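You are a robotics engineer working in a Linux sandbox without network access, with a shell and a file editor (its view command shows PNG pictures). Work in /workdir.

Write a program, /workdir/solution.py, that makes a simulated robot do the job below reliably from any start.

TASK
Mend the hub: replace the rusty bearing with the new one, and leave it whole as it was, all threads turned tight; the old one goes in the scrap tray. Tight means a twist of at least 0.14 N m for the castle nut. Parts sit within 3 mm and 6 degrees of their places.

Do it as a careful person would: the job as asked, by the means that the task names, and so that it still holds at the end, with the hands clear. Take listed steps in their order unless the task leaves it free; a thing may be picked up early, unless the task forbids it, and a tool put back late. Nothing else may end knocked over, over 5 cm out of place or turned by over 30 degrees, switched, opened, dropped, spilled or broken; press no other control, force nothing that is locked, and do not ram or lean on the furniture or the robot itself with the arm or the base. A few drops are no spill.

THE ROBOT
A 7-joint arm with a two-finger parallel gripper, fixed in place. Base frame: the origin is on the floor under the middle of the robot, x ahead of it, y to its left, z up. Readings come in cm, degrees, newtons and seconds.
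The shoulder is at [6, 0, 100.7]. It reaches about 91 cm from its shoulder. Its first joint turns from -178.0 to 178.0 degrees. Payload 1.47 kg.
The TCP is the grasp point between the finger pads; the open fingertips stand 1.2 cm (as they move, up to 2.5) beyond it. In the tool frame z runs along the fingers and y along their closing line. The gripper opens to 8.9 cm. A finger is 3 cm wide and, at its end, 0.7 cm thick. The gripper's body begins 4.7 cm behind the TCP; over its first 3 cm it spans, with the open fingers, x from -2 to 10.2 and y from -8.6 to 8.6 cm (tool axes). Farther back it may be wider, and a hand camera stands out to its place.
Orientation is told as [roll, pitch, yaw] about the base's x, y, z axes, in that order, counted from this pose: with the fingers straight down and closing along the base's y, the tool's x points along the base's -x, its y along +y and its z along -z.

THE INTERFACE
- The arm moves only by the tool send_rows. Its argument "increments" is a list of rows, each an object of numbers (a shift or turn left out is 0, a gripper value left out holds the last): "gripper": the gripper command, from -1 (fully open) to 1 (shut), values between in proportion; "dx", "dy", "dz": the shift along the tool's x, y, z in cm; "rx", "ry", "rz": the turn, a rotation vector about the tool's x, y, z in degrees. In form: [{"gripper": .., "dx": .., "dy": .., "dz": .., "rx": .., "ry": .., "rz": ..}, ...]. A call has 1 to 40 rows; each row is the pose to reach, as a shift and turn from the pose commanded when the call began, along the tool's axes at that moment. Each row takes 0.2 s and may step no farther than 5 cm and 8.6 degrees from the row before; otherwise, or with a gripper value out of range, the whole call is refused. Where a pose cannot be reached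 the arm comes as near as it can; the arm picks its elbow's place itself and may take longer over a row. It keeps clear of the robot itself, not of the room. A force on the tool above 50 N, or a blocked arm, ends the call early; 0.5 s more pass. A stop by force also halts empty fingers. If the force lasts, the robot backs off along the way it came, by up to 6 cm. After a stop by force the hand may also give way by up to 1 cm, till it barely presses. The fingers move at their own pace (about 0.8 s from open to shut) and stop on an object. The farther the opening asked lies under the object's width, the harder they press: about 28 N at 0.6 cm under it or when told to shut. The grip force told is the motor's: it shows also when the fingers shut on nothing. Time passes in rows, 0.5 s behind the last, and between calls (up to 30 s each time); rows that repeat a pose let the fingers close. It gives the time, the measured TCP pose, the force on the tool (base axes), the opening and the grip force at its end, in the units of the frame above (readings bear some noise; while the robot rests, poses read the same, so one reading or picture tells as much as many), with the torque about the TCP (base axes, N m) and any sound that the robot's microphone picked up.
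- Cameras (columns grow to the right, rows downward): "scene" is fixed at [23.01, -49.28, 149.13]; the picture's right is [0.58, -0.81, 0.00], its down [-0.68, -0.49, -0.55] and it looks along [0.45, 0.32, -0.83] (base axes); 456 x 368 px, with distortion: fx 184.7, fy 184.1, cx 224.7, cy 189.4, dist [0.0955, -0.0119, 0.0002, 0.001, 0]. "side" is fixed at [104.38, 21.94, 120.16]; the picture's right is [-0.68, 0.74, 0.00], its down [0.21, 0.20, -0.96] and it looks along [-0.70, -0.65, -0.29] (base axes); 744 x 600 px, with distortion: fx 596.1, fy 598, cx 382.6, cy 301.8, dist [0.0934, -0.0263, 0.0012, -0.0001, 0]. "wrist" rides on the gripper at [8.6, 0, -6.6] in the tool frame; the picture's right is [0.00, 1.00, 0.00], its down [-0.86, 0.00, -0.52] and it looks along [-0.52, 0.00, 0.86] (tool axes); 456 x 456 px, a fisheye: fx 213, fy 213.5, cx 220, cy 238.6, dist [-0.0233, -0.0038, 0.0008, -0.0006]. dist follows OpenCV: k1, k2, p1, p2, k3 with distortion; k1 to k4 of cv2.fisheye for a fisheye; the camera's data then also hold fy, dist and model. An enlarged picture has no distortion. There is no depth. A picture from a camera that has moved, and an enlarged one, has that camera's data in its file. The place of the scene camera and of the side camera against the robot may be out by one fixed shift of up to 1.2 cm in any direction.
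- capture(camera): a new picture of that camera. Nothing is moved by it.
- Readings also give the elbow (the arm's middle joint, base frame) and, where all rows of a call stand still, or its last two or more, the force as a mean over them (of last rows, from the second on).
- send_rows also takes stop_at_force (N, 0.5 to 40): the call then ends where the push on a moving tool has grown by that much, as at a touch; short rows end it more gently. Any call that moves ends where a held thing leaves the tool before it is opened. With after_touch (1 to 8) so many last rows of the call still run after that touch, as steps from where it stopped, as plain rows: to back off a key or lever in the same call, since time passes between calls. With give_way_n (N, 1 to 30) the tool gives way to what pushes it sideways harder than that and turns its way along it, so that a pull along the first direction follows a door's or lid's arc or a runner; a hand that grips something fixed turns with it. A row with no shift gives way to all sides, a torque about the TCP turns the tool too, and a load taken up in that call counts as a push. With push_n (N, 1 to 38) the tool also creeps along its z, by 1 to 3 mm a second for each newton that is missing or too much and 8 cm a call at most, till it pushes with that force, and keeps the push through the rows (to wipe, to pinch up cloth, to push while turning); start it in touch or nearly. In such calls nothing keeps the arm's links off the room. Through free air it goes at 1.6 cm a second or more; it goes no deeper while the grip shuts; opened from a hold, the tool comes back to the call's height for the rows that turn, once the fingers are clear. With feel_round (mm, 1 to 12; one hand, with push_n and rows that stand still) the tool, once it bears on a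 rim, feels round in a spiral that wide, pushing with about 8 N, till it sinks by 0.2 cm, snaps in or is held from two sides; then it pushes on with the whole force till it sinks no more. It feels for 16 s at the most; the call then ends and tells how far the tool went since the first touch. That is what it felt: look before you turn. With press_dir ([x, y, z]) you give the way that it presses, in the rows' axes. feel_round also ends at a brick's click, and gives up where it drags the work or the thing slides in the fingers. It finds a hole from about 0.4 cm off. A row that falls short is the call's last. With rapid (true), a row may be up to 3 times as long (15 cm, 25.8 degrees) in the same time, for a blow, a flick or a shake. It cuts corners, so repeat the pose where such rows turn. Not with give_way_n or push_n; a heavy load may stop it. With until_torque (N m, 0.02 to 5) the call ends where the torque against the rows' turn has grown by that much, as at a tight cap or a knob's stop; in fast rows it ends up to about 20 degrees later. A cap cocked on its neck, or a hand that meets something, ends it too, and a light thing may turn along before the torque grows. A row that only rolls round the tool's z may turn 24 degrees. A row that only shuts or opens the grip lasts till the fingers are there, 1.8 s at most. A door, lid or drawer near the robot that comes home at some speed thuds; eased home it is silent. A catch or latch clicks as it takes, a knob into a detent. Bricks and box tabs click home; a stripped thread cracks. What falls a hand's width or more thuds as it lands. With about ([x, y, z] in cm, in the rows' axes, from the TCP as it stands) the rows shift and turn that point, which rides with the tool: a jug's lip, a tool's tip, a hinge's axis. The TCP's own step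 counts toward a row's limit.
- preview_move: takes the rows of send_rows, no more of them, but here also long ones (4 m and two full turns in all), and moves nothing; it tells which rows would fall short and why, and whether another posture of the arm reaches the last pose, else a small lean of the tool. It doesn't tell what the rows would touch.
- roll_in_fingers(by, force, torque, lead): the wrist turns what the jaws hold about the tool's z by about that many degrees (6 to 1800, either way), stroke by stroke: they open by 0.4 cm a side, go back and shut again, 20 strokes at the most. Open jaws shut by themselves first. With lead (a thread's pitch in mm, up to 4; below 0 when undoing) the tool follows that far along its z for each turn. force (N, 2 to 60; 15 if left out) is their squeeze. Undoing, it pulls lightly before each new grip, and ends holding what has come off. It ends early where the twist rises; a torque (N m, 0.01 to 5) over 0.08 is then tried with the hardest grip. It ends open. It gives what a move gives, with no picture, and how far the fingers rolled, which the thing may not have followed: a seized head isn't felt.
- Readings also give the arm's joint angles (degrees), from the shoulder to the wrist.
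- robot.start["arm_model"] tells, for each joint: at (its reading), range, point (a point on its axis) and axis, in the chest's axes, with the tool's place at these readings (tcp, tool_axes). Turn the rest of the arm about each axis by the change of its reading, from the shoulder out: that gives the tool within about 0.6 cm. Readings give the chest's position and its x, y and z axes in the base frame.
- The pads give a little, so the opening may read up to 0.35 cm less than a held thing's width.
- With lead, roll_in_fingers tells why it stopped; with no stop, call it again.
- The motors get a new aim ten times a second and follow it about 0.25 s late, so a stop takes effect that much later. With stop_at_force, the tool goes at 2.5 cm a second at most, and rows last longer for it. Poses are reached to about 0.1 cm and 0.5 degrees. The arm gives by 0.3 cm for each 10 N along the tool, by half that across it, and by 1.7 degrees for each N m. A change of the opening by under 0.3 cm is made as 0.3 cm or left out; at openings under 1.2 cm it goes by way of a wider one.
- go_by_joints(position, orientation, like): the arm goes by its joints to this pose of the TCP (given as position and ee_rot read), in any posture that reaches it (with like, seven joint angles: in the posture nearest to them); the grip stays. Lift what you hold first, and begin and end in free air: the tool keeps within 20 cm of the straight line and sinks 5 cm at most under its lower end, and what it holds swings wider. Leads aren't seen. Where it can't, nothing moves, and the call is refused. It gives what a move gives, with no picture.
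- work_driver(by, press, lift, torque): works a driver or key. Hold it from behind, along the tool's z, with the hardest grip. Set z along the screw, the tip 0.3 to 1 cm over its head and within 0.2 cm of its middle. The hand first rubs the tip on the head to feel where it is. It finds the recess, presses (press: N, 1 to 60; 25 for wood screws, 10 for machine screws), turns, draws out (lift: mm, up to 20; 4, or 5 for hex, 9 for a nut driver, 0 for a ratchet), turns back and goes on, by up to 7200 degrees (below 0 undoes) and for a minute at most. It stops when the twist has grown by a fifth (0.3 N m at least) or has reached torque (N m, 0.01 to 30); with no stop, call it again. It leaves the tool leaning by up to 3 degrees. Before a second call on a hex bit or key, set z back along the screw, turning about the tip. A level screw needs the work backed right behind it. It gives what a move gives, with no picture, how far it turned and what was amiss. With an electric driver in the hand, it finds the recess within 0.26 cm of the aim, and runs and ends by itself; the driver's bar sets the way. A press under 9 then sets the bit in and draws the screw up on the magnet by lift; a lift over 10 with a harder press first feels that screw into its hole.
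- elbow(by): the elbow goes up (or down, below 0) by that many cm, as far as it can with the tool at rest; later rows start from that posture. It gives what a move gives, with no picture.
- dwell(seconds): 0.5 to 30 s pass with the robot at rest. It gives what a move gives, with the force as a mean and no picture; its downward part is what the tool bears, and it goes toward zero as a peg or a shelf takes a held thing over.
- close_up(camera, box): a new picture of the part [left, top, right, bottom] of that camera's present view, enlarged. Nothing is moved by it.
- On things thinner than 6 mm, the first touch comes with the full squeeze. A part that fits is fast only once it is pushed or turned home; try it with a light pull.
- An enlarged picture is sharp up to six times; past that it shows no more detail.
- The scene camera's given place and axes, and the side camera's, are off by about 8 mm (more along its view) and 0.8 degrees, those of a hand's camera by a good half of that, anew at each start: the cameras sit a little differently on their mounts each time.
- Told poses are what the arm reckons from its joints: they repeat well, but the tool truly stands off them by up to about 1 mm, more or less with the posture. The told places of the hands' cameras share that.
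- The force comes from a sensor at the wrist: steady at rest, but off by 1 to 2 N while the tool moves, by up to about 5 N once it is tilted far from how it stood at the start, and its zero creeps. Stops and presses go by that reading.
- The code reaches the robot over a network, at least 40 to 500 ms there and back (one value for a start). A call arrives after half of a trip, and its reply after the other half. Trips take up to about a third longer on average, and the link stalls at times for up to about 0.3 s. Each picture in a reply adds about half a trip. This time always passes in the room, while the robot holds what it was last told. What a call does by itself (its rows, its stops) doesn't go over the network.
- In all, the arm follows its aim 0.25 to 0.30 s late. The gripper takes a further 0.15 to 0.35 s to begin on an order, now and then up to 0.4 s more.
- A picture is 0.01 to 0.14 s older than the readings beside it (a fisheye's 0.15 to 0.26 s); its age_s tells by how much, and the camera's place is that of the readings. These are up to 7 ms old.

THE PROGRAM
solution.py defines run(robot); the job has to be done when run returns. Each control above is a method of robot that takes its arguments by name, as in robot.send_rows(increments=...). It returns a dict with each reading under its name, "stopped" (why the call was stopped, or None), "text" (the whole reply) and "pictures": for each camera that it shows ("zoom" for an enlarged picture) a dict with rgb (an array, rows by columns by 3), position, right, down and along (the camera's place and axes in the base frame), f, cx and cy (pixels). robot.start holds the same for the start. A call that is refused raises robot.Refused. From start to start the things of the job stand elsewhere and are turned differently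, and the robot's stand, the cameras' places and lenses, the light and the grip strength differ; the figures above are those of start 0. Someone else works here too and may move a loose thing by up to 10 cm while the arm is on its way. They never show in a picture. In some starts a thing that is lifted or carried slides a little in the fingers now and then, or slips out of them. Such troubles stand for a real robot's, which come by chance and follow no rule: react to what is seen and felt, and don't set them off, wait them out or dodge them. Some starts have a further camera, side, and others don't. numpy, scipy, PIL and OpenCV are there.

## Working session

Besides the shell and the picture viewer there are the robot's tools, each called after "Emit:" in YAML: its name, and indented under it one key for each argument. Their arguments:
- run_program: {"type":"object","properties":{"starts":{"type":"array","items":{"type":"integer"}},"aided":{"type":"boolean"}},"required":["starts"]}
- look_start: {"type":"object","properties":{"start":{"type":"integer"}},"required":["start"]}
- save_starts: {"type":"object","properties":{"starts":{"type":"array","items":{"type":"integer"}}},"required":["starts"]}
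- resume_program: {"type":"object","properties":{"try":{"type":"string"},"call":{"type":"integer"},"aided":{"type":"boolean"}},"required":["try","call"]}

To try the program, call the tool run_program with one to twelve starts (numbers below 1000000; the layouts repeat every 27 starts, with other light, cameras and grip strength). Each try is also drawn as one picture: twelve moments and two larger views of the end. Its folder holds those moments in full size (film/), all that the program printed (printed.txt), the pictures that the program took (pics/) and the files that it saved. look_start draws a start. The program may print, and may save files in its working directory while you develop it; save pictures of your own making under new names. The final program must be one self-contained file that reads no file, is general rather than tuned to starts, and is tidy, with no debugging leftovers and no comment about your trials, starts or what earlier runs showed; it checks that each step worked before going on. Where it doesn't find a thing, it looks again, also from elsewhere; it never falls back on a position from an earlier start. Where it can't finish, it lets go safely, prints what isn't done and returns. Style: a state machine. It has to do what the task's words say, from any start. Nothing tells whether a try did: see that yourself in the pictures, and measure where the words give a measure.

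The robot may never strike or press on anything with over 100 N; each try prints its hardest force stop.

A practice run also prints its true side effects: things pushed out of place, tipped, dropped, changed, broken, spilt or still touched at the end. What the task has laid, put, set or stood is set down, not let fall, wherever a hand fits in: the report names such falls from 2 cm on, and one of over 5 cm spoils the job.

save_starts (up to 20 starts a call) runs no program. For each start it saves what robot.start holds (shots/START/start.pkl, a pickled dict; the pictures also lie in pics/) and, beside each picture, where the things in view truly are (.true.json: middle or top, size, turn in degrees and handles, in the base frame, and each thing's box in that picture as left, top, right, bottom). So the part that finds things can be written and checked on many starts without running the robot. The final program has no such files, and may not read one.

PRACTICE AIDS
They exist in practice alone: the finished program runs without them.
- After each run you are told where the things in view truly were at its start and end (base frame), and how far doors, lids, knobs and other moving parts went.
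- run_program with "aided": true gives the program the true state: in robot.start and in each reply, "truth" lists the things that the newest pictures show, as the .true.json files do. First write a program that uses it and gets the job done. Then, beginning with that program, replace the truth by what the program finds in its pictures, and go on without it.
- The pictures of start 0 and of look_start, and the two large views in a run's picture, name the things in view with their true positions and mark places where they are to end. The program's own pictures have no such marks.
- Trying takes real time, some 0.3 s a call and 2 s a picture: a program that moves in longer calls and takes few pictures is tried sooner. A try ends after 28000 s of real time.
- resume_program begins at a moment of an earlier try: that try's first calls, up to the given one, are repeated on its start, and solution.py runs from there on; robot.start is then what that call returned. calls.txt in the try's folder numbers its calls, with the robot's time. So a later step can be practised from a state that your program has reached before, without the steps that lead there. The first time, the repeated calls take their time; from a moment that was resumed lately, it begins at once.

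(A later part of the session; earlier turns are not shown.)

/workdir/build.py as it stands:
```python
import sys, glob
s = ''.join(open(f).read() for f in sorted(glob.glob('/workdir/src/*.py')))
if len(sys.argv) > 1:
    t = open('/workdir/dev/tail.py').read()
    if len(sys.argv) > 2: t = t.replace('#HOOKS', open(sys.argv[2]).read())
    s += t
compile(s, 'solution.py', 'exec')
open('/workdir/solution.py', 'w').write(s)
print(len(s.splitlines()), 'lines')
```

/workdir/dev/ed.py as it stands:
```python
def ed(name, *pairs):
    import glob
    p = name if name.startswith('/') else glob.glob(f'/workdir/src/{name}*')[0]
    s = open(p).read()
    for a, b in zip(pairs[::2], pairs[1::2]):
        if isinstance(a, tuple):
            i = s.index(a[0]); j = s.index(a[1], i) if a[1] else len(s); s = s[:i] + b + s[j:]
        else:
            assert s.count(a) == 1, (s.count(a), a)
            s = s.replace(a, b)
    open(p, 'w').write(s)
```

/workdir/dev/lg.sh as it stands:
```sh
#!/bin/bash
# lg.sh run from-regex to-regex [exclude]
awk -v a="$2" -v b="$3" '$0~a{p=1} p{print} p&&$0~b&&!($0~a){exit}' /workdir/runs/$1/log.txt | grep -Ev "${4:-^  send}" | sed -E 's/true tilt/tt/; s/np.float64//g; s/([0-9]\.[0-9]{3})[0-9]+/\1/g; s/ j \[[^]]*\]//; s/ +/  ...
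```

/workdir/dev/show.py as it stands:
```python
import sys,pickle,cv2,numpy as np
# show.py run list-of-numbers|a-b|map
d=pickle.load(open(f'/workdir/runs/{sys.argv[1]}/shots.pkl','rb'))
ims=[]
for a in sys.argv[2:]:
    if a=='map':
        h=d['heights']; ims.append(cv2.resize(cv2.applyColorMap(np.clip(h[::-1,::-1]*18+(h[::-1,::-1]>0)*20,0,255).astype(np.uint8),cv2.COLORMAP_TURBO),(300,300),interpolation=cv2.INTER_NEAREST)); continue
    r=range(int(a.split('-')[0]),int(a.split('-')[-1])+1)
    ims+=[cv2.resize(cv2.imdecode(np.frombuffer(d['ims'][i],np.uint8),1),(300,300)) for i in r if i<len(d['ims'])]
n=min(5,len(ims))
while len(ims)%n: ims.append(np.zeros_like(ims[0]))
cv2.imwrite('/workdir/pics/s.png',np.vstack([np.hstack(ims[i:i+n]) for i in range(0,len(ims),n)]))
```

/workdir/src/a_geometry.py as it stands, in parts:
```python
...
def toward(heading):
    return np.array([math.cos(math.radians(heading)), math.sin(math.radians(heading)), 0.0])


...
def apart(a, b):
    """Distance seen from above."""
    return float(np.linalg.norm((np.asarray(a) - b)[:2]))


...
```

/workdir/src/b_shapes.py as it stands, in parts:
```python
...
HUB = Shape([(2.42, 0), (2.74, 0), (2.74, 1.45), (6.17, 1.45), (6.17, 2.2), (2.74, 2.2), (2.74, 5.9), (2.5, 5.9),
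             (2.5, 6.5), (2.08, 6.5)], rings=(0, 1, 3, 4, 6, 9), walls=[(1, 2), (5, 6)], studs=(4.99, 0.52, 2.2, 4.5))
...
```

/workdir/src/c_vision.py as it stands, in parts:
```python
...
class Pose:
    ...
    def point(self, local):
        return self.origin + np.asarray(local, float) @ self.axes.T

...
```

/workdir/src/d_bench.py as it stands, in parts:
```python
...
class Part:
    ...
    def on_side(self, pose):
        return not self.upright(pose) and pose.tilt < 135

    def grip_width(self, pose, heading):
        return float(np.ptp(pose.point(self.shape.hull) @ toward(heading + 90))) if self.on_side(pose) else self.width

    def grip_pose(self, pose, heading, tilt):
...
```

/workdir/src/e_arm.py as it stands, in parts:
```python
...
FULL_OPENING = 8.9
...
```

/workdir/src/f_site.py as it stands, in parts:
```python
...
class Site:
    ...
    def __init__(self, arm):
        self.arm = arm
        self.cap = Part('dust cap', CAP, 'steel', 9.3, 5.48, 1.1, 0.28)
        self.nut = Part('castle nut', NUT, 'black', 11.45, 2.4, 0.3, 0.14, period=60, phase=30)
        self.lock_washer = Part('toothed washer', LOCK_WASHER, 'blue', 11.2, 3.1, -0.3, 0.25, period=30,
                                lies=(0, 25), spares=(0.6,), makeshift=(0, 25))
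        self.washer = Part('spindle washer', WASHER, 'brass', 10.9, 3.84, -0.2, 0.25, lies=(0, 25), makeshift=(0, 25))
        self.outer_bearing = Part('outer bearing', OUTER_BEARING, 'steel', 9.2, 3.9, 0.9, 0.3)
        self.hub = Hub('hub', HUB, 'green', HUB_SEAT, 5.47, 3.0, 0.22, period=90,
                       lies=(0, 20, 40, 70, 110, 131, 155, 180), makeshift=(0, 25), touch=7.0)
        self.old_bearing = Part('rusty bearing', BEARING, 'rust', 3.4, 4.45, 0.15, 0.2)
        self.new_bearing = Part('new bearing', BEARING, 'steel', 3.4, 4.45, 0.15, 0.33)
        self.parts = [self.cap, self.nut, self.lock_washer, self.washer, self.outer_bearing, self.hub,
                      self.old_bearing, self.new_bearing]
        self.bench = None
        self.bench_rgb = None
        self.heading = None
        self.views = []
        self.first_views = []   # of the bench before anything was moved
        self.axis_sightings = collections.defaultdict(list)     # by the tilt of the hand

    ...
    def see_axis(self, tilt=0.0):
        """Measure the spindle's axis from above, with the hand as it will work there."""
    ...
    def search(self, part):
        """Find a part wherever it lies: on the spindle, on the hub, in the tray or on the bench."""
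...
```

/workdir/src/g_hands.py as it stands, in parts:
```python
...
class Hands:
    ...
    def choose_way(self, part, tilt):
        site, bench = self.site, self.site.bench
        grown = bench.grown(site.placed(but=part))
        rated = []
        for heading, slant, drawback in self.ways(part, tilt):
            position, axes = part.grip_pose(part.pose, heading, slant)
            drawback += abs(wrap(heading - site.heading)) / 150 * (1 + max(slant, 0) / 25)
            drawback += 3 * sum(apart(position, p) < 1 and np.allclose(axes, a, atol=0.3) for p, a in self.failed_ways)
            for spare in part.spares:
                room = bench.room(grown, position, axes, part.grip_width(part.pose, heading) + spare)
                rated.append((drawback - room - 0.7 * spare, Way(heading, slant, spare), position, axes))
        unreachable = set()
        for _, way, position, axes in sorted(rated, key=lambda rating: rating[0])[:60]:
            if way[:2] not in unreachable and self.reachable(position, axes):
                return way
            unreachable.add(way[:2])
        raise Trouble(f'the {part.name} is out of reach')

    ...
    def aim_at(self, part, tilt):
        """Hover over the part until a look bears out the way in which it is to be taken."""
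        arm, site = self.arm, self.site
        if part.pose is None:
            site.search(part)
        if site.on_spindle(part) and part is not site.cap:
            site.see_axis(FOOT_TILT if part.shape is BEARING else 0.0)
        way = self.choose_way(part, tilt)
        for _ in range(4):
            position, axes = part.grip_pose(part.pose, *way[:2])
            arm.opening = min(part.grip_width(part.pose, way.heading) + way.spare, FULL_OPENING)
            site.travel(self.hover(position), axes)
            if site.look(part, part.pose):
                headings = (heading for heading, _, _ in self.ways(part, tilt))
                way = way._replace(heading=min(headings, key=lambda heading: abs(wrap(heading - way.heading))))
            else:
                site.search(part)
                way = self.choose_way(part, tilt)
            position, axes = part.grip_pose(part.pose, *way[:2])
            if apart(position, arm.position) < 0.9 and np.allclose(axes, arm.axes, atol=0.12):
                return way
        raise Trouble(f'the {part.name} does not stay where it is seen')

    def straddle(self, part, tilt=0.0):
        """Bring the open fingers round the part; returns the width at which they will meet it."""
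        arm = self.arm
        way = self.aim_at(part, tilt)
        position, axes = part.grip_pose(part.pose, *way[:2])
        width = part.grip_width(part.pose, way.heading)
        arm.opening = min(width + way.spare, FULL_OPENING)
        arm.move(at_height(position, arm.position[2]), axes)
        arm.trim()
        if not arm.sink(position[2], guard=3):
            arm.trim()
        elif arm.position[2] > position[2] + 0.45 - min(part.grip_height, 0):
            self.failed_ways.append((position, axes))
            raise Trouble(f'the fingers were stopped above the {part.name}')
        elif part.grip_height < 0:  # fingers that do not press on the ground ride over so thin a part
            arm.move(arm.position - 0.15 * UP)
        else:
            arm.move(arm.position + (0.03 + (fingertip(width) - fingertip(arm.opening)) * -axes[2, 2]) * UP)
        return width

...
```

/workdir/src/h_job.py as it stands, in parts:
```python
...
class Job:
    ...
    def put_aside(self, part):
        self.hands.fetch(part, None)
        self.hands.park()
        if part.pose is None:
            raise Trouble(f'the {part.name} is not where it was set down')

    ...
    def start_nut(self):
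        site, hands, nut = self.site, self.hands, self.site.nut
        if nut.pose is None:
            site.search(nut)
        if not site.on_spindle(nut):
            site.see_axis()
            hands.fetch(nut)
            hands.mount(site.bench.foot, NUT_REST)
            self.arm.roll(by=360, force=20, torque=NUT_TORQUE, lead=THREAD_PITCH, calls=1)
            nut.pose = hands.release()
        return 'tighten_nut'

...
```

```bash
cd /workdir; W=175 dev/lg.sh 038_start24 "STATE seat_new" "PRINT" "check_grasp|see_through" | head -75; python dev/show.py 038_start24 50-64
```

```text
STATE seat_new_bearing t 524.7
 > see_axis 52.0 t 524.7
 send 20 t: 530.1 p [53.98,-32.81,92.15] r [-0.1,52.0,134.6] F [-1.2,-0.1,0.8] T [0.08,-0.09,0.12] w 5.92 ff 0.1 miss [0.05 0.06 0.12]
 fit see_axis spindle s 0.449 [ 58.6 -37.46 74.03] moved [0.09 0.03 0. ] tilt 0 yaw 0 #48
 foot [ 58.55 -37.47 74.03] heading -45.298 mount [-1.16 -0.01 0.73 0.28 0.47 0.13]
 > pick new bearing 52.0 t 531.4
 > straddle new bearing 52.0 t 531.4
 > choose_way new bearing 52.0 t 531.4
 < choose_way Way(heading=(-45.298), tilt=52.0, spare=1.6)
 send 7 t: 534.5 p [50.5,-47.79,92.0] r [-0.1,51.8,134.6] F [-1.1,0.1,0.6] T [0.05,-0.09,0.08] w 5.92 ff 0.2 miss [ 0.06 0.06 -0.03]
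 send 18 7 t: 538.8 p [50.57,-47.75,83.85] r [-0.1,51.9,134.7] F [-1.0,0.2,0.6] T [0.05,-0.07,0.07] w 5.92 ff 0.0 miss [0.13 0.1 0. ]
 fit fit_turned brg s 0.437 [ 51.06 -48.34 74.08] moved [0.03 0.09 0. ] tilt 1 yaw -2 err [-0.05 -0.04 0.08] tt 0 yaw -43.0 #49
 send 2 t: 541.6 p [50.56,-47.75,83.85] r [-0.1,51.9,134.6] F [-0.9,0.3,0.6] T [0.04,-0.06,0.05] w 5.92 ff 0.1 miss [0.09 0.01 0. ]
 send 4 t: 543.2 p [50.48,-47.68,83.88] r [-0.1,51.9,134.6] F [-0.6,0.2,0.5] mF [-0.59,0.03,0.48] T [0.04,-0.04,0.04] w 5.92 ff 0.1 miss [0.01 0.08 0.03]
 send 4 t: 544.8 p [50.42,-47.79,83.8] r [-0.1,52.4,134.6] F [-0.8,0.3,0.6] mF [-0.84,0.34,0.62] T [0.04,-0.03,0.05] w 5.92 ff 0.0 miss [-0.05 -0.03 -0.05]
 send 4 t: 546.4 p [50.52,-47.73,83.85] r [-0.1,51.9,134.6] F [-0.9,0.5,1.0] mF [-0.9,0.35,0.86] T [0.06,-0.02,0.04] w 5.92 ff 0.0 miss [0.05 0.03 0. ]
 send 14 4 t: 549.9 p [50.53,-47.72,77.9] r [-0.1,51.9,134.7] F [-1.1,0.2,0.5] T [0.04,-0.09,0.08] w 5.92 ff 0.1 miss [0.06 0.04 0.05]
 send 8 3 t: 552.2 p [50.53,-47.7,76.87] r [0.0,51.9,134.7] F [-1.1,0.2,0.8] T [0.07,-0.06,0.08] w 5.92 ff 0.0 miss [0.06 0.06 0.02]
 send 4 t: 553.8 p [50.45,-47.77,76.87] r [-0.1,51.9,134.7] F [-1.0,0.5,0.4] mF [-0.97,0.32,0.48] T [0.0,-0.08,0.05] w 5.92 ff 0.1 miss [-0.02 -0.01 0.02]
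 send 3 t: 556.2 p [50.44,-47.77,76.87] r [-0.1,51.9,134.7] F [-1.1,0.2,0.4] mF [-1.07,0.25,0.46] T [0.03,-0.1,0.09] w 4.44 ff 27.2 miss [-0.03 -0.01 0.02]
 > lift t 556.2
 send 5 t: 558.0 p [50.43,-47.8,81.83] r [-0.1,51.9,134.6] F [-1.1,0.4,-0.6] T [0.01,-0.08,0.06] w 4.44 ff 27.3 miss [-0.04 -0.04 -0.02]
 send 2 t: 560.9 p [50.44,-47.79,82.14] r [-0.1,51.9,134.6] F [-1.7,0.5,-0.6] T [0.0,-0.14,0.09] w 4.44 ff 26.9 miss [-0.03 -0.03 -0.04]
 > mount [ 58.55 -37.47 74.03] 3.4 t 562.2
 > descend [ 58.55 -37.47 77.43] -45.298 [5] (49.0, 58.0) t 562.2
 send 16 t: 566.9 p [57.94,-36.9,91.62] r [-0.1,51.9,134.6] F [-1.2,0.2,-0.6] T [0.02,-0.1,0.06] w 4.44 ff 27.3 miss [-0.07 -0.01 -0. ]
 send 7 3.0 t: 569.0 p [57.98,-36.96,90.76] r [-0.1,51.9,134.6] F [-1.3,0.1,-0.7] T [0.04,-0.12,0.11] w 4.44 ff 27.8 miss [-0.03 -0.07 -0.01]
 send 2 t: 571.9 p [57.98,-36.95,90.76] r [-0.1,51.9,134.6] F [-1.3,0.2,-0.7] T [0.03,-0.12,0.1] w 4.44 ff 26.9 miss [ 0. -0.03 -0.02]
 send 5 4.0 t: 573.6 p [57.97,-36.92,88.99] r [-0.1,51.9,134.7] F [-1.1,0.2,-0.4] T [0.06,-0.08,0.09] w 4.44 ff 27.6 miss [-0.01 -0. 0.01]
 send 10 3.0 t: 576.3 p [57.98,-36.92,87.81] r [-0.1,51.9,134.6] F [-0.9,0.2,-0.4] T [0.05,-0.05,0.06] w 4.44 ff 27.9 miss [ 0. -0. 0.03]
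 send 2 t: 579.3 p [57.97,-36.92,87.78] r [-0.1,51.9,134.6] F [-0.9,0.3,-0.1] T [0.05,-0.02,0.05] w 4.44 ff 27.5 miss [-0.04 -0.03 -0.03]
 send 4 t: 580.8 p [58.05,-36.87,87.85] r [-0.1,51.9,134.6] F [-1.3,0.2,-0.3] mF [-1.27,0.23,-0.3] T [0.05,-0.08,0.1] w 4.44 ff 27.5 miss [0.04 0.02 0.04]
 send 4 t: 582.3 p [57.96,-36.94,87.84] r [-0.1,51.9,134.6] F [-1.0,0.3,-0.6] mF [-1.01,0.17,-0.55] T [0.02,-0.09,0.08] w 4.44 ff 27.6 miss [-0.05 -0.05 0.03]
 send 4 t: 583.9 p [58.05,-36.88,87.81] r [-0.1,52.4,134.6] F [-1.1,0.4,-0.5] mF [-1.1,0.37,-0.49] T [0.02,-0.09,0.08] w 4.44 ff 27.8 miss [0.04 0.01 0. ]
 send 4 4.0 t: 585.5 p [58.01,-36.9,86.36] r [-0.1,52.4,134.6] F [-1.1,0.4,-0.2] T [0.05,-0.06,0.07] w 4.44 ff 27.4 miss [-0. -0.01 -0.05]
 send 10 3.0 t: 588.2 p [58.02,-36.91,85.14] r [-0.1,52.4,134.6] F [-0.9,0.4,-0.1] T [0.05,-0.02,0.05] w 4.44 ff 27.7 miss [ 0.01 -0.02 -0.07]
 send 2 t: 591.1 p [58.03,-36.91,85.12] r [-0.1,52.4,134.6] F [-0.9,0.5,-0.2] T [0.04,-0.03,0.04] w 4.44 ff 27.8 miss [ 0.02 0.01 -0.05]
 send 4 t: 592.7 p [58.05,-36.9,85.2] r [-0.1,51.9,134.7] F [-1.4,0.3,-0.6] mF [-1.32,0.35,-0.59] T [0.01,-0.13,0.1] w 4.44 ff 27.5 miss [0.04 0.02 0.03]
 send 4 t: 594.3 p [58.05,-36.9,85.2] r [-0.1,51.9,134.7] F [-1.4,0.4,-0.5] mF [-1.38,0.39,-0.57] T [0.01,-0.12,0.09] w 4.44 ff 27.2 miss [0.04 0.02 0.03]
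 send 4 t: 595.8 p [57.97,-36.99,85.06] r [-0.1,51.9,134.7] F [-1.0,0.4,-0.5] mF [-0.99,0.3,-0.55] T [0.01,-0.07,0.06] w 4.44 ff 26.8 miss [-0.04 -0.07 -0.11]
 send 3 4.0 t: 597.1 p [57.99,-36.96,84.25] r [0.7,51.9,135.3] F [-1.2,0.4,0.0] T [0.05,-0.05,0.07] w 4.44 ff 27.5 miss [-0.02 -0.04 -0.02]
 send 10 3.0 t: 599.9 p [57.99,-36.92,82.99] r [0.6,51.9,135.2] F [-0.6,0.3,-0.2] T [0.05,-0.11,0.1] w 4.44 ff 27.2 miss [-0.02 0. -0.08]
 send 2 t: 602.9 p [57.98,-36.93,83.0] r [0.6,51.9,135.2] F [-0.5,0.3,-0.3] T [0.06,-0.1,0.11] w 4.44 ff 27.4 miss [-0.04 -0.05 -0.06]
 send 4 t: 604.5 p [58.02,-36.85,83.09] r [-0.2,52.4,134.5] F [-1.1,0.5,-0.5] mF [-1.13,0.49,-0.49] T [0.0,-0.09,0.07] w 4.44 ff 27.5 miss [-0. 0.03 0.03]
 send 10 3.0 t: 606.9 p [58.03,-36.89,82.18] r [-0.2,52.4,134.5] F [-0.9,0.3,-0.5] T [0.02,-0.07,0.06] w 4.44 ff 27.8 stopped in row 9: TOUCH 
 < descend 1.642
 > lift t 608.3
 send 9 t: 611.2 p [58.06,-36.83,91.68] r [-0.3,52.4,134.5] F [-1.3,0.1,-0.6] T [0.05,-0.11,0.11] w 4.44 ff 26.7 miss [0.03 0.06 0.08]
 > descend [ 58.55 -37.47 77.43] -45.298 [5] (49.0, 58.0) t 612.6
 send 3 t: 614.4 p [58.07,-36.85,91.76] r [-0.2,51.9,134.5] F [-1.4,0.5,-0.5] T [0.01,-0.12,0.09] w 4.44 ff 27.3 miss [0.07 0.05 0.09]
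 send 7 3.0 t: 616.5 p [57.99,-36.84,90.88] r [-0.2,51.8,134.6] F [-1.1,0.3,-0.4] T [0.04,-0.09,0.09] w 4.44 ff 27.5 miss [-0.01 0.06 0.07]
 send 2 t: 619.5 p [58.08,-36.92,90.77] r [-0.2,51.9,134.6] F [-1.2,0.4,-0.6] T [0.01,-0.1,0.09] w 4.44 ff 27.6 miss [ 0.04 -0.03 0.02]
 send 4 t: 621.0 p [58.0,-36.84,90.76] r [-0.2,51.9,134.6] F [-1.4,0.7,-0.3] mF [-1.41,0.71,-0.37] T [0.01,-0.1,0.08] w 4.44 ff 27.3 miss [-0.04 0.05 0.01]
 send 4 t: 622.5 p [58.08,-36.92,90.7] r [0.6,51.9,135.2] F [-1.1,0.3,-0.4] mF [-1.15,0.29,-0.36] T [0.03,-0.09,0.07] w 4.44 ff 27.5 miss [ 0.04 -0.03 -0.05]
 send 4 t: 624.1 p [58.0,-36.83,90.8] r [-0.3,52.3,134.5] F [-1.3,0.4,-0.8] mF [-1.32,0.45,-0.66] T [0.01,-0.13,0.09] w 4.44 ff 27.5 miss [-0.04 0.06 0.05]
 send 5 4.0 t: 625.8 p [58.0,-36.9,89.01] r [-0.2,52.3,134.6] F [-1.2,0.4,-0.3] T [0.03,-0.08,0.09] w 4.44 ff 27.6 miss [-0.04 -0.01 0.06]
 send 10 3.0 t: 628.5 p [57.98,-36.89,87.84] r [-0.2,52.3,134.5] F [-1.0,0.5,-0.2] T [0.02,-0.05,0.05] w 4.44 ff 27.1 miss [-0.06 0. 0.09]
 send 2 t: 631.4 p [57.92,-36.84,87.87] r [-0.3,52.3,134.5] F [-1.0,0.8,-0.7] T [-0.02,-0.09,0.03] w 4.44 ff 27.0 miss [-0.07 0.02 0.03]
 send 4 t: 632.9 p [58.0,-36.86,87.86] r [-0.2,51.8,134.6] F [-0.8,0.5,-0.6] mF [-0.96,0.48,-0.55] T [0.01,-0.07,0.04] w 4.44 ff 27.5 miss [ 0.01 -0. 0.02]
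 send 4 4.0 t: 634.5 p [58.0,-36.92,86.47] r [-0.2,51.8,134.6] F [-1.2,0.3,-0.5] T [0.04,-0.1,0.09] w 4.44 ff 27.5 miss [ 0.01 -0.06 0.03]
 send 10 3.0 t: 637.2 p [58.0,-36.88,85.25] r [-0.2,51.8,134.6] F [-1.1,0.4,-0.3] T [0.05,-0.07,0.07] w 4.44 ff 27.3 miss [ 0.01 -0.02 0.01]
 send 2 t: 640.1 p [58.01,-36.88,85.24] r [-0.2,51.8,134.6] F [-1.1,0.4,-0.2] T [0.05,-0.06,0.07] w 4.44 ff 27.6 miss [0.01 0.03 0.07]
 send 4 t: 641.6 p [57.95,-36.94,85.17] r [-0.2,51.8,134.6] F [-1.1,0.4,-0.4] mF [-1.13,0.42,-0.39] T [0.03,-0.08,0.08] w 4.44 ff 27.3 miss [-0.05 -0.03 -0. ]
 send 4 t: 643.2 p [58.09,-36.9,85.1] r [0.4,52.3,134.7] F [-1.2,0.6,-0.3] mF [-1.12,0.52,-0.27] T [0.02,-0.09,0.06] w 4.44 ff 27.0 miss [ 0.09 0.01 -0.07]
 send 4 t: 644.7 p [58.0,-36.99,85.17] r [0.4,51.7,135.3] F [-1.4,0.6,-0.5] mF [-1.26,0.6,-0.6] T [0.0,-0.11,0.08] w 4.44 ff 27.6 miss [-0. -0.08 -0. ]
 send 3 4.0 t: 646.0 p [57.98,-36.96,84.29] r [0.4,51.7,135.3] F [-1.2,0.1,-0.5] T [0.04,-0.1,0.1] w 4.44 ff 27.4 miss [-0.02 -0.05 0.02]
 send 10 3.0 t: 648.8 p [57.95,-36.92,83.1] r [0.4,51.7,135.3] F [-1.1,0.4,-0.6] T [0.01,-0.14,0.1] w 4.44 ff 27.3 miss [-0.05 -0.01 0.03]
 send 2 t: 651.8 p [57.96,-36.92,83.08] r [0.4,51.7,135.3] F [-1.3,0.4,-0.6] T [0.01,-0.14,0.1] w 4.44 ff 27.6 miss [-0.04 -0.03 0.02]
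 send 4 t: 653.3 p [57.99,-36.87,83.08] r [-0.4,52.2,134.1] F [-1.1,0.1,-0.5] mF [-1.12,0.35,-0.6] T [0.05,-0.09,0.1] w 4.44 ff 27.6 miss [-0.01 0.02 0.02]
 send 10 3.0 t: 656.0 p [58.02,-36.91,81.87] r [-0.4,52.2,134.1] F [-1.0,0.6,-0.5] T [0.0,-0.08,0.04] w 4.44 ff 27.9 miss [ 0.02 -0.02 0.01]
 send 2 t: 658.9 p [58.02,-36.9,81.87] r [-0.4,52.2,134.1] F [-0.9,0.6,-0.3] T [0.01,-0.05,0.03] w 4.44 ff 27.3 miss [ 0.01 -0.02 -0.05]
 send 4 t: 660.4 p [58.02,-36.88,81.97] r [-0.5,52.3,134.1] F [1.1,-1.0,-0.2] mF [0.83,-0.89,-0.67] T [-0.02,-0.12,0.05] w 4.44 ff 27.4 miss [0.01 0. 0.05]
 send 4 t: 662.0 p [58.03,-36.89,81.93] r [0.3,52.0,135.2] F [0.4,-0.5,-0.3] mF [0.08,-0.08,-0.87] T [-0.04,-0.14,0.05] w 4.44 ff 26.9 miss [ 0.02 -0.01 0.01]
 send 2 4.0 t: 663.1 p [58.03,-36.87,81.84] r [0.3,52.0,135.3] F [1.1,-1.2,-0.2] T [-0.05,-0.17,0.07] w 4.44 ff 27.0 miss [0.02 0.01 0.02]
 send 15 3.0 t: 664.9 p [58.04,-36.87,81.46] r [0.4,51.8,135.3] F [-0.9,0.1,-0.5] T [0.04,-0.13,0.1] w 4.44 ff 27.2 stopped in row 5: TOUCH 
```

View /workdir/pics/s.png

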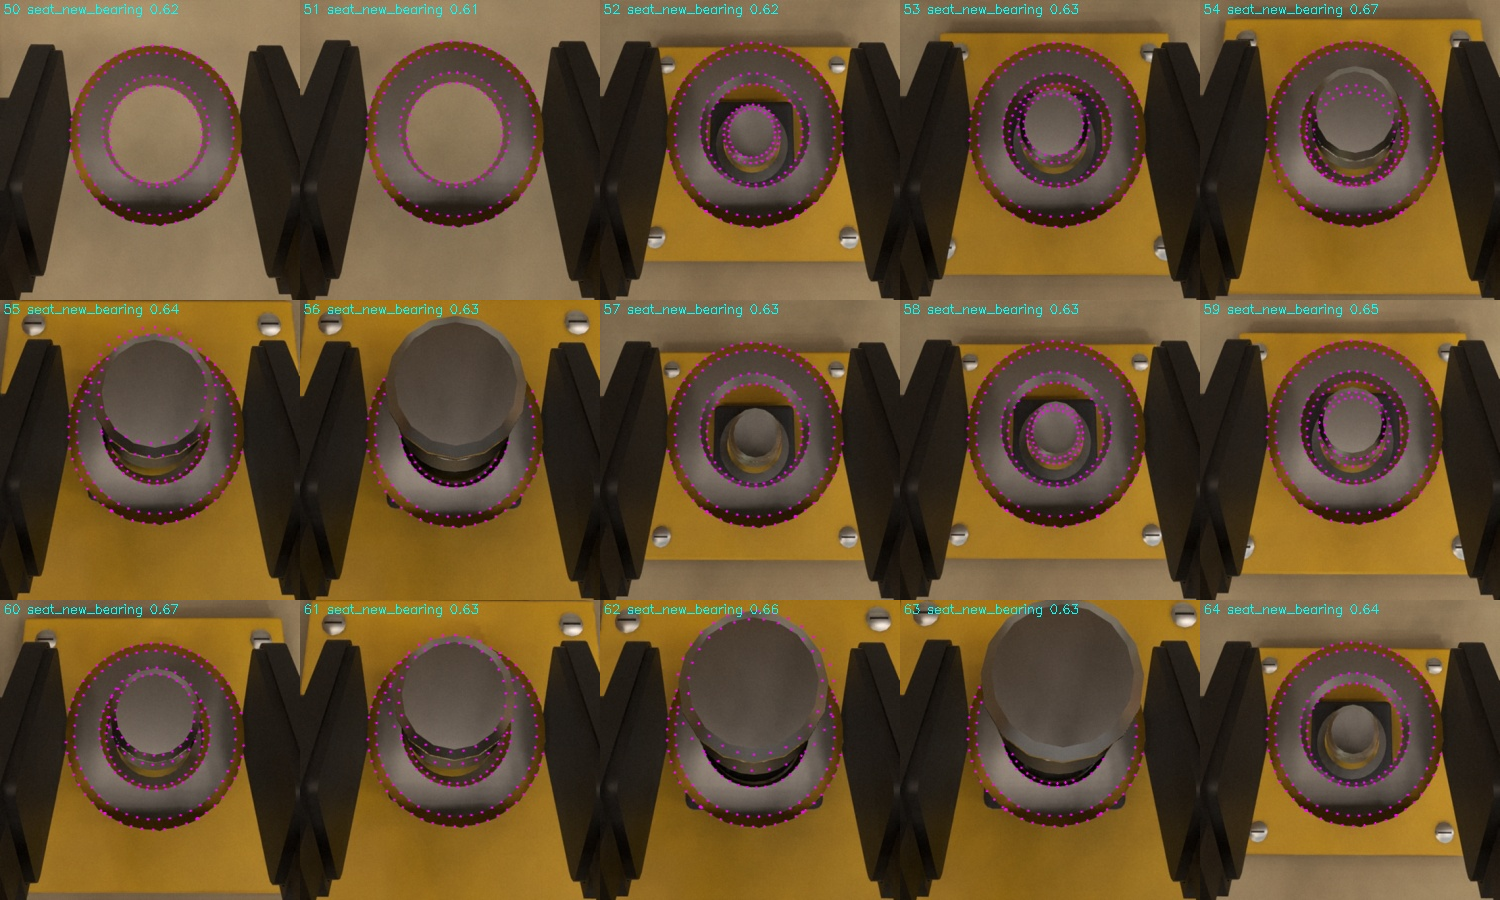

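```bash
cd /workdir; cat > /tmp/e.py <<'E'
from ed import ed
ed('d_', """    def grip_width(self, pose, heading):
        return float(np.ptp(pose.point(self.shape.hull) @ toward(heading + 90))) if self.on_side(pose) else self.width
""", """    def span(self, pose, heading):
        \"\"\"How wide it stands between the open fingers.\"\"\"
        return float(np.ptp(pose.point(self.shape.hull) @ toward(heading + 90))) if self.on_side(pose) else self.width

    def grip_width(self, pose, heading):
        \"\"\"How wide it is once the pads have squared it up, by its faces or by its rim.\"\"\"
        return self.shape.height if abs(toward(heading + 90) @ pose.axes[:, 2]) > 0.7 else self.width
""", """    def grip_width(self, pose, heading):
        return self.width
""", """    def span(self, pose, heading):
        return self.width
""")
ed('g_', "part.grip_width(part.pose, heading) + spare)", "part.span(part.pose, heading) + spare)",
 "arm.opening = min(part.grip_width(part.pose, way.heading) + way.spare, FULL_OPENING)", "arm.opening = min(part.span(part.pose, way.heading) + way.spare, FULL_OPENING)",
 "        arm.opening = min(width + way.spare, FULL_OPENING)\n", "        arm.opening = min(part.span(part.pose, way.heading) + way.spare, FULL_OPENING)\n")
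ed('f_', "'steel', 9.2, 3.9, 0.9, 0.3)", "'steel', 9.2, 3.9, 0.9, 0.3, touch=6.0)", "'steel', 3.4, 4.45, 0.15, 0.33)", "'steel', 3.4, 4.45, 0.15, 0.33, touch=6.0)")
ed('h_', """        site.see_axis()
        axis = site.hub""", """        if cap.pose is None:
            site.search(cap)
        if apart(cap.pose.origin, site.bench.foot) < HUB.radius:    # an earlier attempt left it on the hub
            self.put_aside(cap)
        site.see_axis()
        axis = site.hub""")
E
cd dev; PYTHONPATH=. python /tmp/e.py; cd ..; python build.py dev
```

```text
1835 lines
```

Emit:
run_program:
  starts: [108,109,110,111,112,113,114,115]
  aided: true

```text
start 108: the program ran to its end; ended at 1045 s after 516 calls; force stops 0; side effects: none; picture: runs/039_start108/film.png
truly, at the start (base frame, cm): new bearing middle [46.5, -39.4, 74.8], turned -29.0 degrees; flanged hub body middle [62.2, -41.0, 80.6], turned -135.0 degrees; dust cap middle [62.2, -41.0, 85.5], turned -135.0 degrees; scrap top [49.9, -55.8, 74.4], turned -151.0 degrees
truly, at the end (base frame, cm): new bearing middle [62.3, -41.0, 78.2], turned -28.0 degrees; flanged hub body middle [62.2, -41.1, 80.6], turned -135.0 degrees; dust cap middle [62.2, -41.1, 85.5], turned -135.0 degrees; rusty bearing middle [48.6, -56.5, 75.2], turned -75.0 degrees; scrap top [49.9, -55.8, 74.4], turned -151.0 degrees; finned cylinder middle [36.8, -29.7, 77.3], turned -45.0 degrees; copper head gasket middle [63.7, -8.4, 74.1], turned -125.0 degrees
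The hub is mended.

start 109: the program ran to its end; ended at 1007 s after 468 calls; force stops 0; side effects: none; picture: runs/039_start109/film.png
truly, at the start (base frame, cm): new bearing middle [47.9, 24.8, 74.8], turned -8.0 degrees; flanged hub body middle [63.0, 25.0, 80.6], turned -90.0 degrees; dust cap middle [63.0, 25.0, 85.5], turned -90.0 degrees; scrap top [59.1, 4.2, 74.4], turned -163.0 degrees; finned cylinder middle [37.0, 15.0, 77.3], turned 0.0 degrees; copper head gasket middle [41.0, 49.0, 74.1], turned -80.0 degrees
truly, at the end (base frame, cm): new bearing middle [63.1, 25.0, 78.2], turned 37.0 degrees; flanged hub body middle [63.1, 25.0, 80.6], turned -90.0 degrees; dust cap middle [63.1, 25.0, 85.5], turned -90.0 degrees; rusty bearing middle [59.1, 4.3, 75.2], turned -148.0 degrees; scrap top [59.1, 4.2, 74.4], turned -163.0 degrees; finned cylinder middle [37.0, 15.0, 77.3], turned 0.0 degrees; copper head gasket middle [41.0, 49.0, 74.1], turned -80.0 degrees; scrap tray middle [59.1, 4.2, 75.5], turned -163.0 degrees
The hub is mended.

start 110: the program ran to its end; ended at 1193 s after 484 calls; force stops 0; side effects: none; picture: runs/039_start110/film.png
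truly, at the start (base frame, cm): new bearing middle [56.4, -12.6, 74.8], turned 94.0 degrees; flanged hub body middle [63.0, 5.0, 80.6], turned -90.0 degrees; dust cap middle [63.0, 5.0, 85.5], turned -90.0 degrees; scrap top [68.1, -23.1, 74.4], turned -99.0 degrees; finned cylinder middle [37.0, -5.0, 77.3], turned 0.0 degrees; scrap tray middle [68.1, -23.1, 75.5], turned -99.0 degrees
truly, at the end (base frame, cm): new bearing middle [63.1, 4.9, 78.2], turned 78.0 degrees; flanged hub body middle [63.1, 5.0, 80.6], turned -90.0 degrees; dust cap middle [63.1, 5.0, 85.5], turned -89.0 degrees; rusty bearing middle [68.2, -23.1, 75.2], turned -89.0 degrees; scrap top [68.1, -23.1, 74.4], turned -99.0 degrees; finned cylinder middle [37.0, -5.0, 77.3], turned 0.0 degrees; copper head gasket middle [41.0, 29.0, 74.1], turned -80.0 degrees
The hub is mended.

start 111: the program ran to its end; ended at 1109 s after 526 calls; force stops 0; side effects: none; picture: runs/039_start111/film.png
truly, at the start (base frame, cm): new bearing middle [45.3, -53.9, 74.8], turned 53.0 degrees; flanged hub body middle [58.7, -44.5, 80.6], turned -135.0 degrees; dust cap middle [58.7, -44.5, 85.5], turned -135.0 degrees; scrap top [33.1, -60.2, 74.4], turned -139.0 degrees; finned cylinder middle [33.2, -33.3, 77.3], turned -45.0 degrees; scrap tray middle [33.1, -60.2, 75.5], turned -139.0 degrees
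truly, at the end (base frame, cm): new bearing middle [58.7, -44.6, 78.2], turned 114.0 degrees; flanged hub body middle [58.7, -44.5, 80.6], turned -135.0 degrees; dust cap middle [58.7, -44.5, 85.5], turned -160.0 degrees; rusty bearing middle [33.1, -60.1, 75.2], turned -135.0 degrees; scrap top [33.1, -60.2, 74.4], turned -139.0 degrees; finned cylinder middle [33.2, -33.3, 77.3], turned -45.0 degrees; copper head gasket middle [60.1, -12.0, 74.1], turned -125.0 degrees
Trouble with taking the dust cap off: the part slipped out of the fingers
The hub is mended.

start 112: the program ran to its end; ended at 956 s after 460 calls; force stops 0; side effects: none; picture: runs/039_start112/film.png
truly, at the start (base frame, cm): new bearing middle [35.8, -45.8, 74.8], turned 92.0 degrees; flanged hub body middle [62.2, -33.9, 80.6], turned -135.0 degrees; dust cap middle [62.2, -33.9, 85.5], turned -135.0 degrees; scrap top [49.2, -53.6, 74.4], turned -132.0 degrees; finned cylinder middle [36.8, -22.6, 77.3], turned -45.0 degrees
truly, at the end (base frame, cm): new bearing middle [62.2, -33.9, 78.2], turned 92.0 degrees; flanged hub body middle [62.3, -34.0, 80.6], turned -135.0 degrees; dust cap middle [62.3, -34.0, 85.5], turned -135.0 degrees; rusty bearing middle [49.1, -53.4, 75.2], turned -135.0 degrees; scrap top [49.2, -53.6, 74.4], turned -132.0 degrees; finned cylinder middle [36.8, -22.6, 77.3], turned -45.0 degrees; copper head gasket middle [63.7, -1.4, 74.1], turned -125.0 degrees
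The hub is mended.

start 113: the program ran to its end; ended at 1222 s after 497 calls; force stops 0; side effects: none; picture: runs/039_start113/film.png
truly, at the start (base frame, cm): new bearing middle [55.9, -35.7, 74.8], turned -148.0 degrees; flanged hub body middle [65.8, -30.4, 80.6], turned -135.0 degrees; dust cap middle [65.8, -30.4, 85.5], turned -135.0 degrees; scrap top [44.4, -42.9, 74.4], turned -145.0 degrees; finned cylinder middle [40.3, -19.1, 77.3], turned -45.0 degrees; scrap tray middle [44.4, -42.9, 75.5], turned -145.0 degrees
truly, at the end (base frame, cm): new bearing middle [65.8, -30.4, 78.2], turned -103.0 degrees; flanged hub body middle [65.8, -30.4, 80.6], turned -135.0 degrees; dust cap middle [65.8, -30.4, 85.5], turned -134.0 degrees; rusty bearing middle [44.4, -43.0, 75.2], turned -133.0 degrees; scrap top [44.4, -42.9, 74.4], turned -145.0 degrees; finned cylinder middle [40.3, -19.1, 77.3], turned -45.0 degrees; copper head gasket middle [67.2, 2.2, 74.1], turned -125.0 degrees; scrap tray middle [44.4, -42.9, 75.5], turned -145.0 degrees
The hub is mended.

start 114: the program ran to its end; ended at 1013 s after 478 calls; force stops 0; side effects: none; picture: runs/039_start114/film.png
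truly, at the start (base frame, cm): new bearing middle [65.6, 17.2, 74.8], turned -65.0 degrees; flanged hub body middle [63.0, 30.0, 80.6], turned -90.0 degrees; dust cap middle [63.0, 30.0, 85.5], turned -90.0 degrees; scrap top [58.9, 5.8, 74.4], turned 85.0 degrees; finned cylinder middle [37.0, 20.0, 77.3], turned 0.0 degrees
truly, at the end (base frame, cm): new bearing middle [63.1, 30.0, 78.2], turned -51.0 degrees; flanged hub body middle [63.1, 30.0, 80.6], turned -91.0 degrees; dust cap middle [63.1, 30.0, 85.5], turned -90.0 degrees; rusty bearing middle [58.8, 5.7, 75.2], turned -88.0 degrees; scrap top [58.9, 5.8, 74.4], turned 85.0 degrees; finned cylinder middle [37.0, 20.0, 77.3], turned 0.0 degrees; copper head gasket middle [41.0, 54.0, 74.1], turned -80.0 degrees
The hub is mended.

start 115: the program ran to its end; ended at 1108 s after 510 calls; force stops 0; side effects: none; picture: runs/039_start115/film.png
truly, at the start (base frame, cm): new bearing middle [37.9, -49.6, 74.8], turned 101.0 degrees; flanged hub body middle [65.8, -30.4, 80.6], turned -135.0 degrees; dust cap middle [65.8, -30.4, 85.5], turned -135.0 degrees; scrap top [55.1, -49.4, 74.4], turned -135.0 degrees; finned cylinder middle [40.3, -19.1, 77.3], turned -45.0 degrees
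truly, at the end (base frame, cm): new bearing middle [65.8, -30.4, 78.2], turned 101.0 degrees; flanged hub body middle [65.9, -30.4, 80.6], turned -133.0 degrees; dust cap middle [65.9, -30.4, 85.5], turned -122.0 degrees; rusty bearing middle [55.3, -49.4, 75.2], turned -104.0 degrees; scrap top [55.1, -49.4, 74.4], turned -135.0 degrees; finned cylinder middle [40.3, -19.1, 77.3], turned -45.0 degrees; copper head gasket middle [67.2, 2.2, 74.1], turned -125.0 degrees
The hub is mended.
```

```bash
cd /workdir; python build.py dev dev/h_hub.py
```

```text
1870 lines
```

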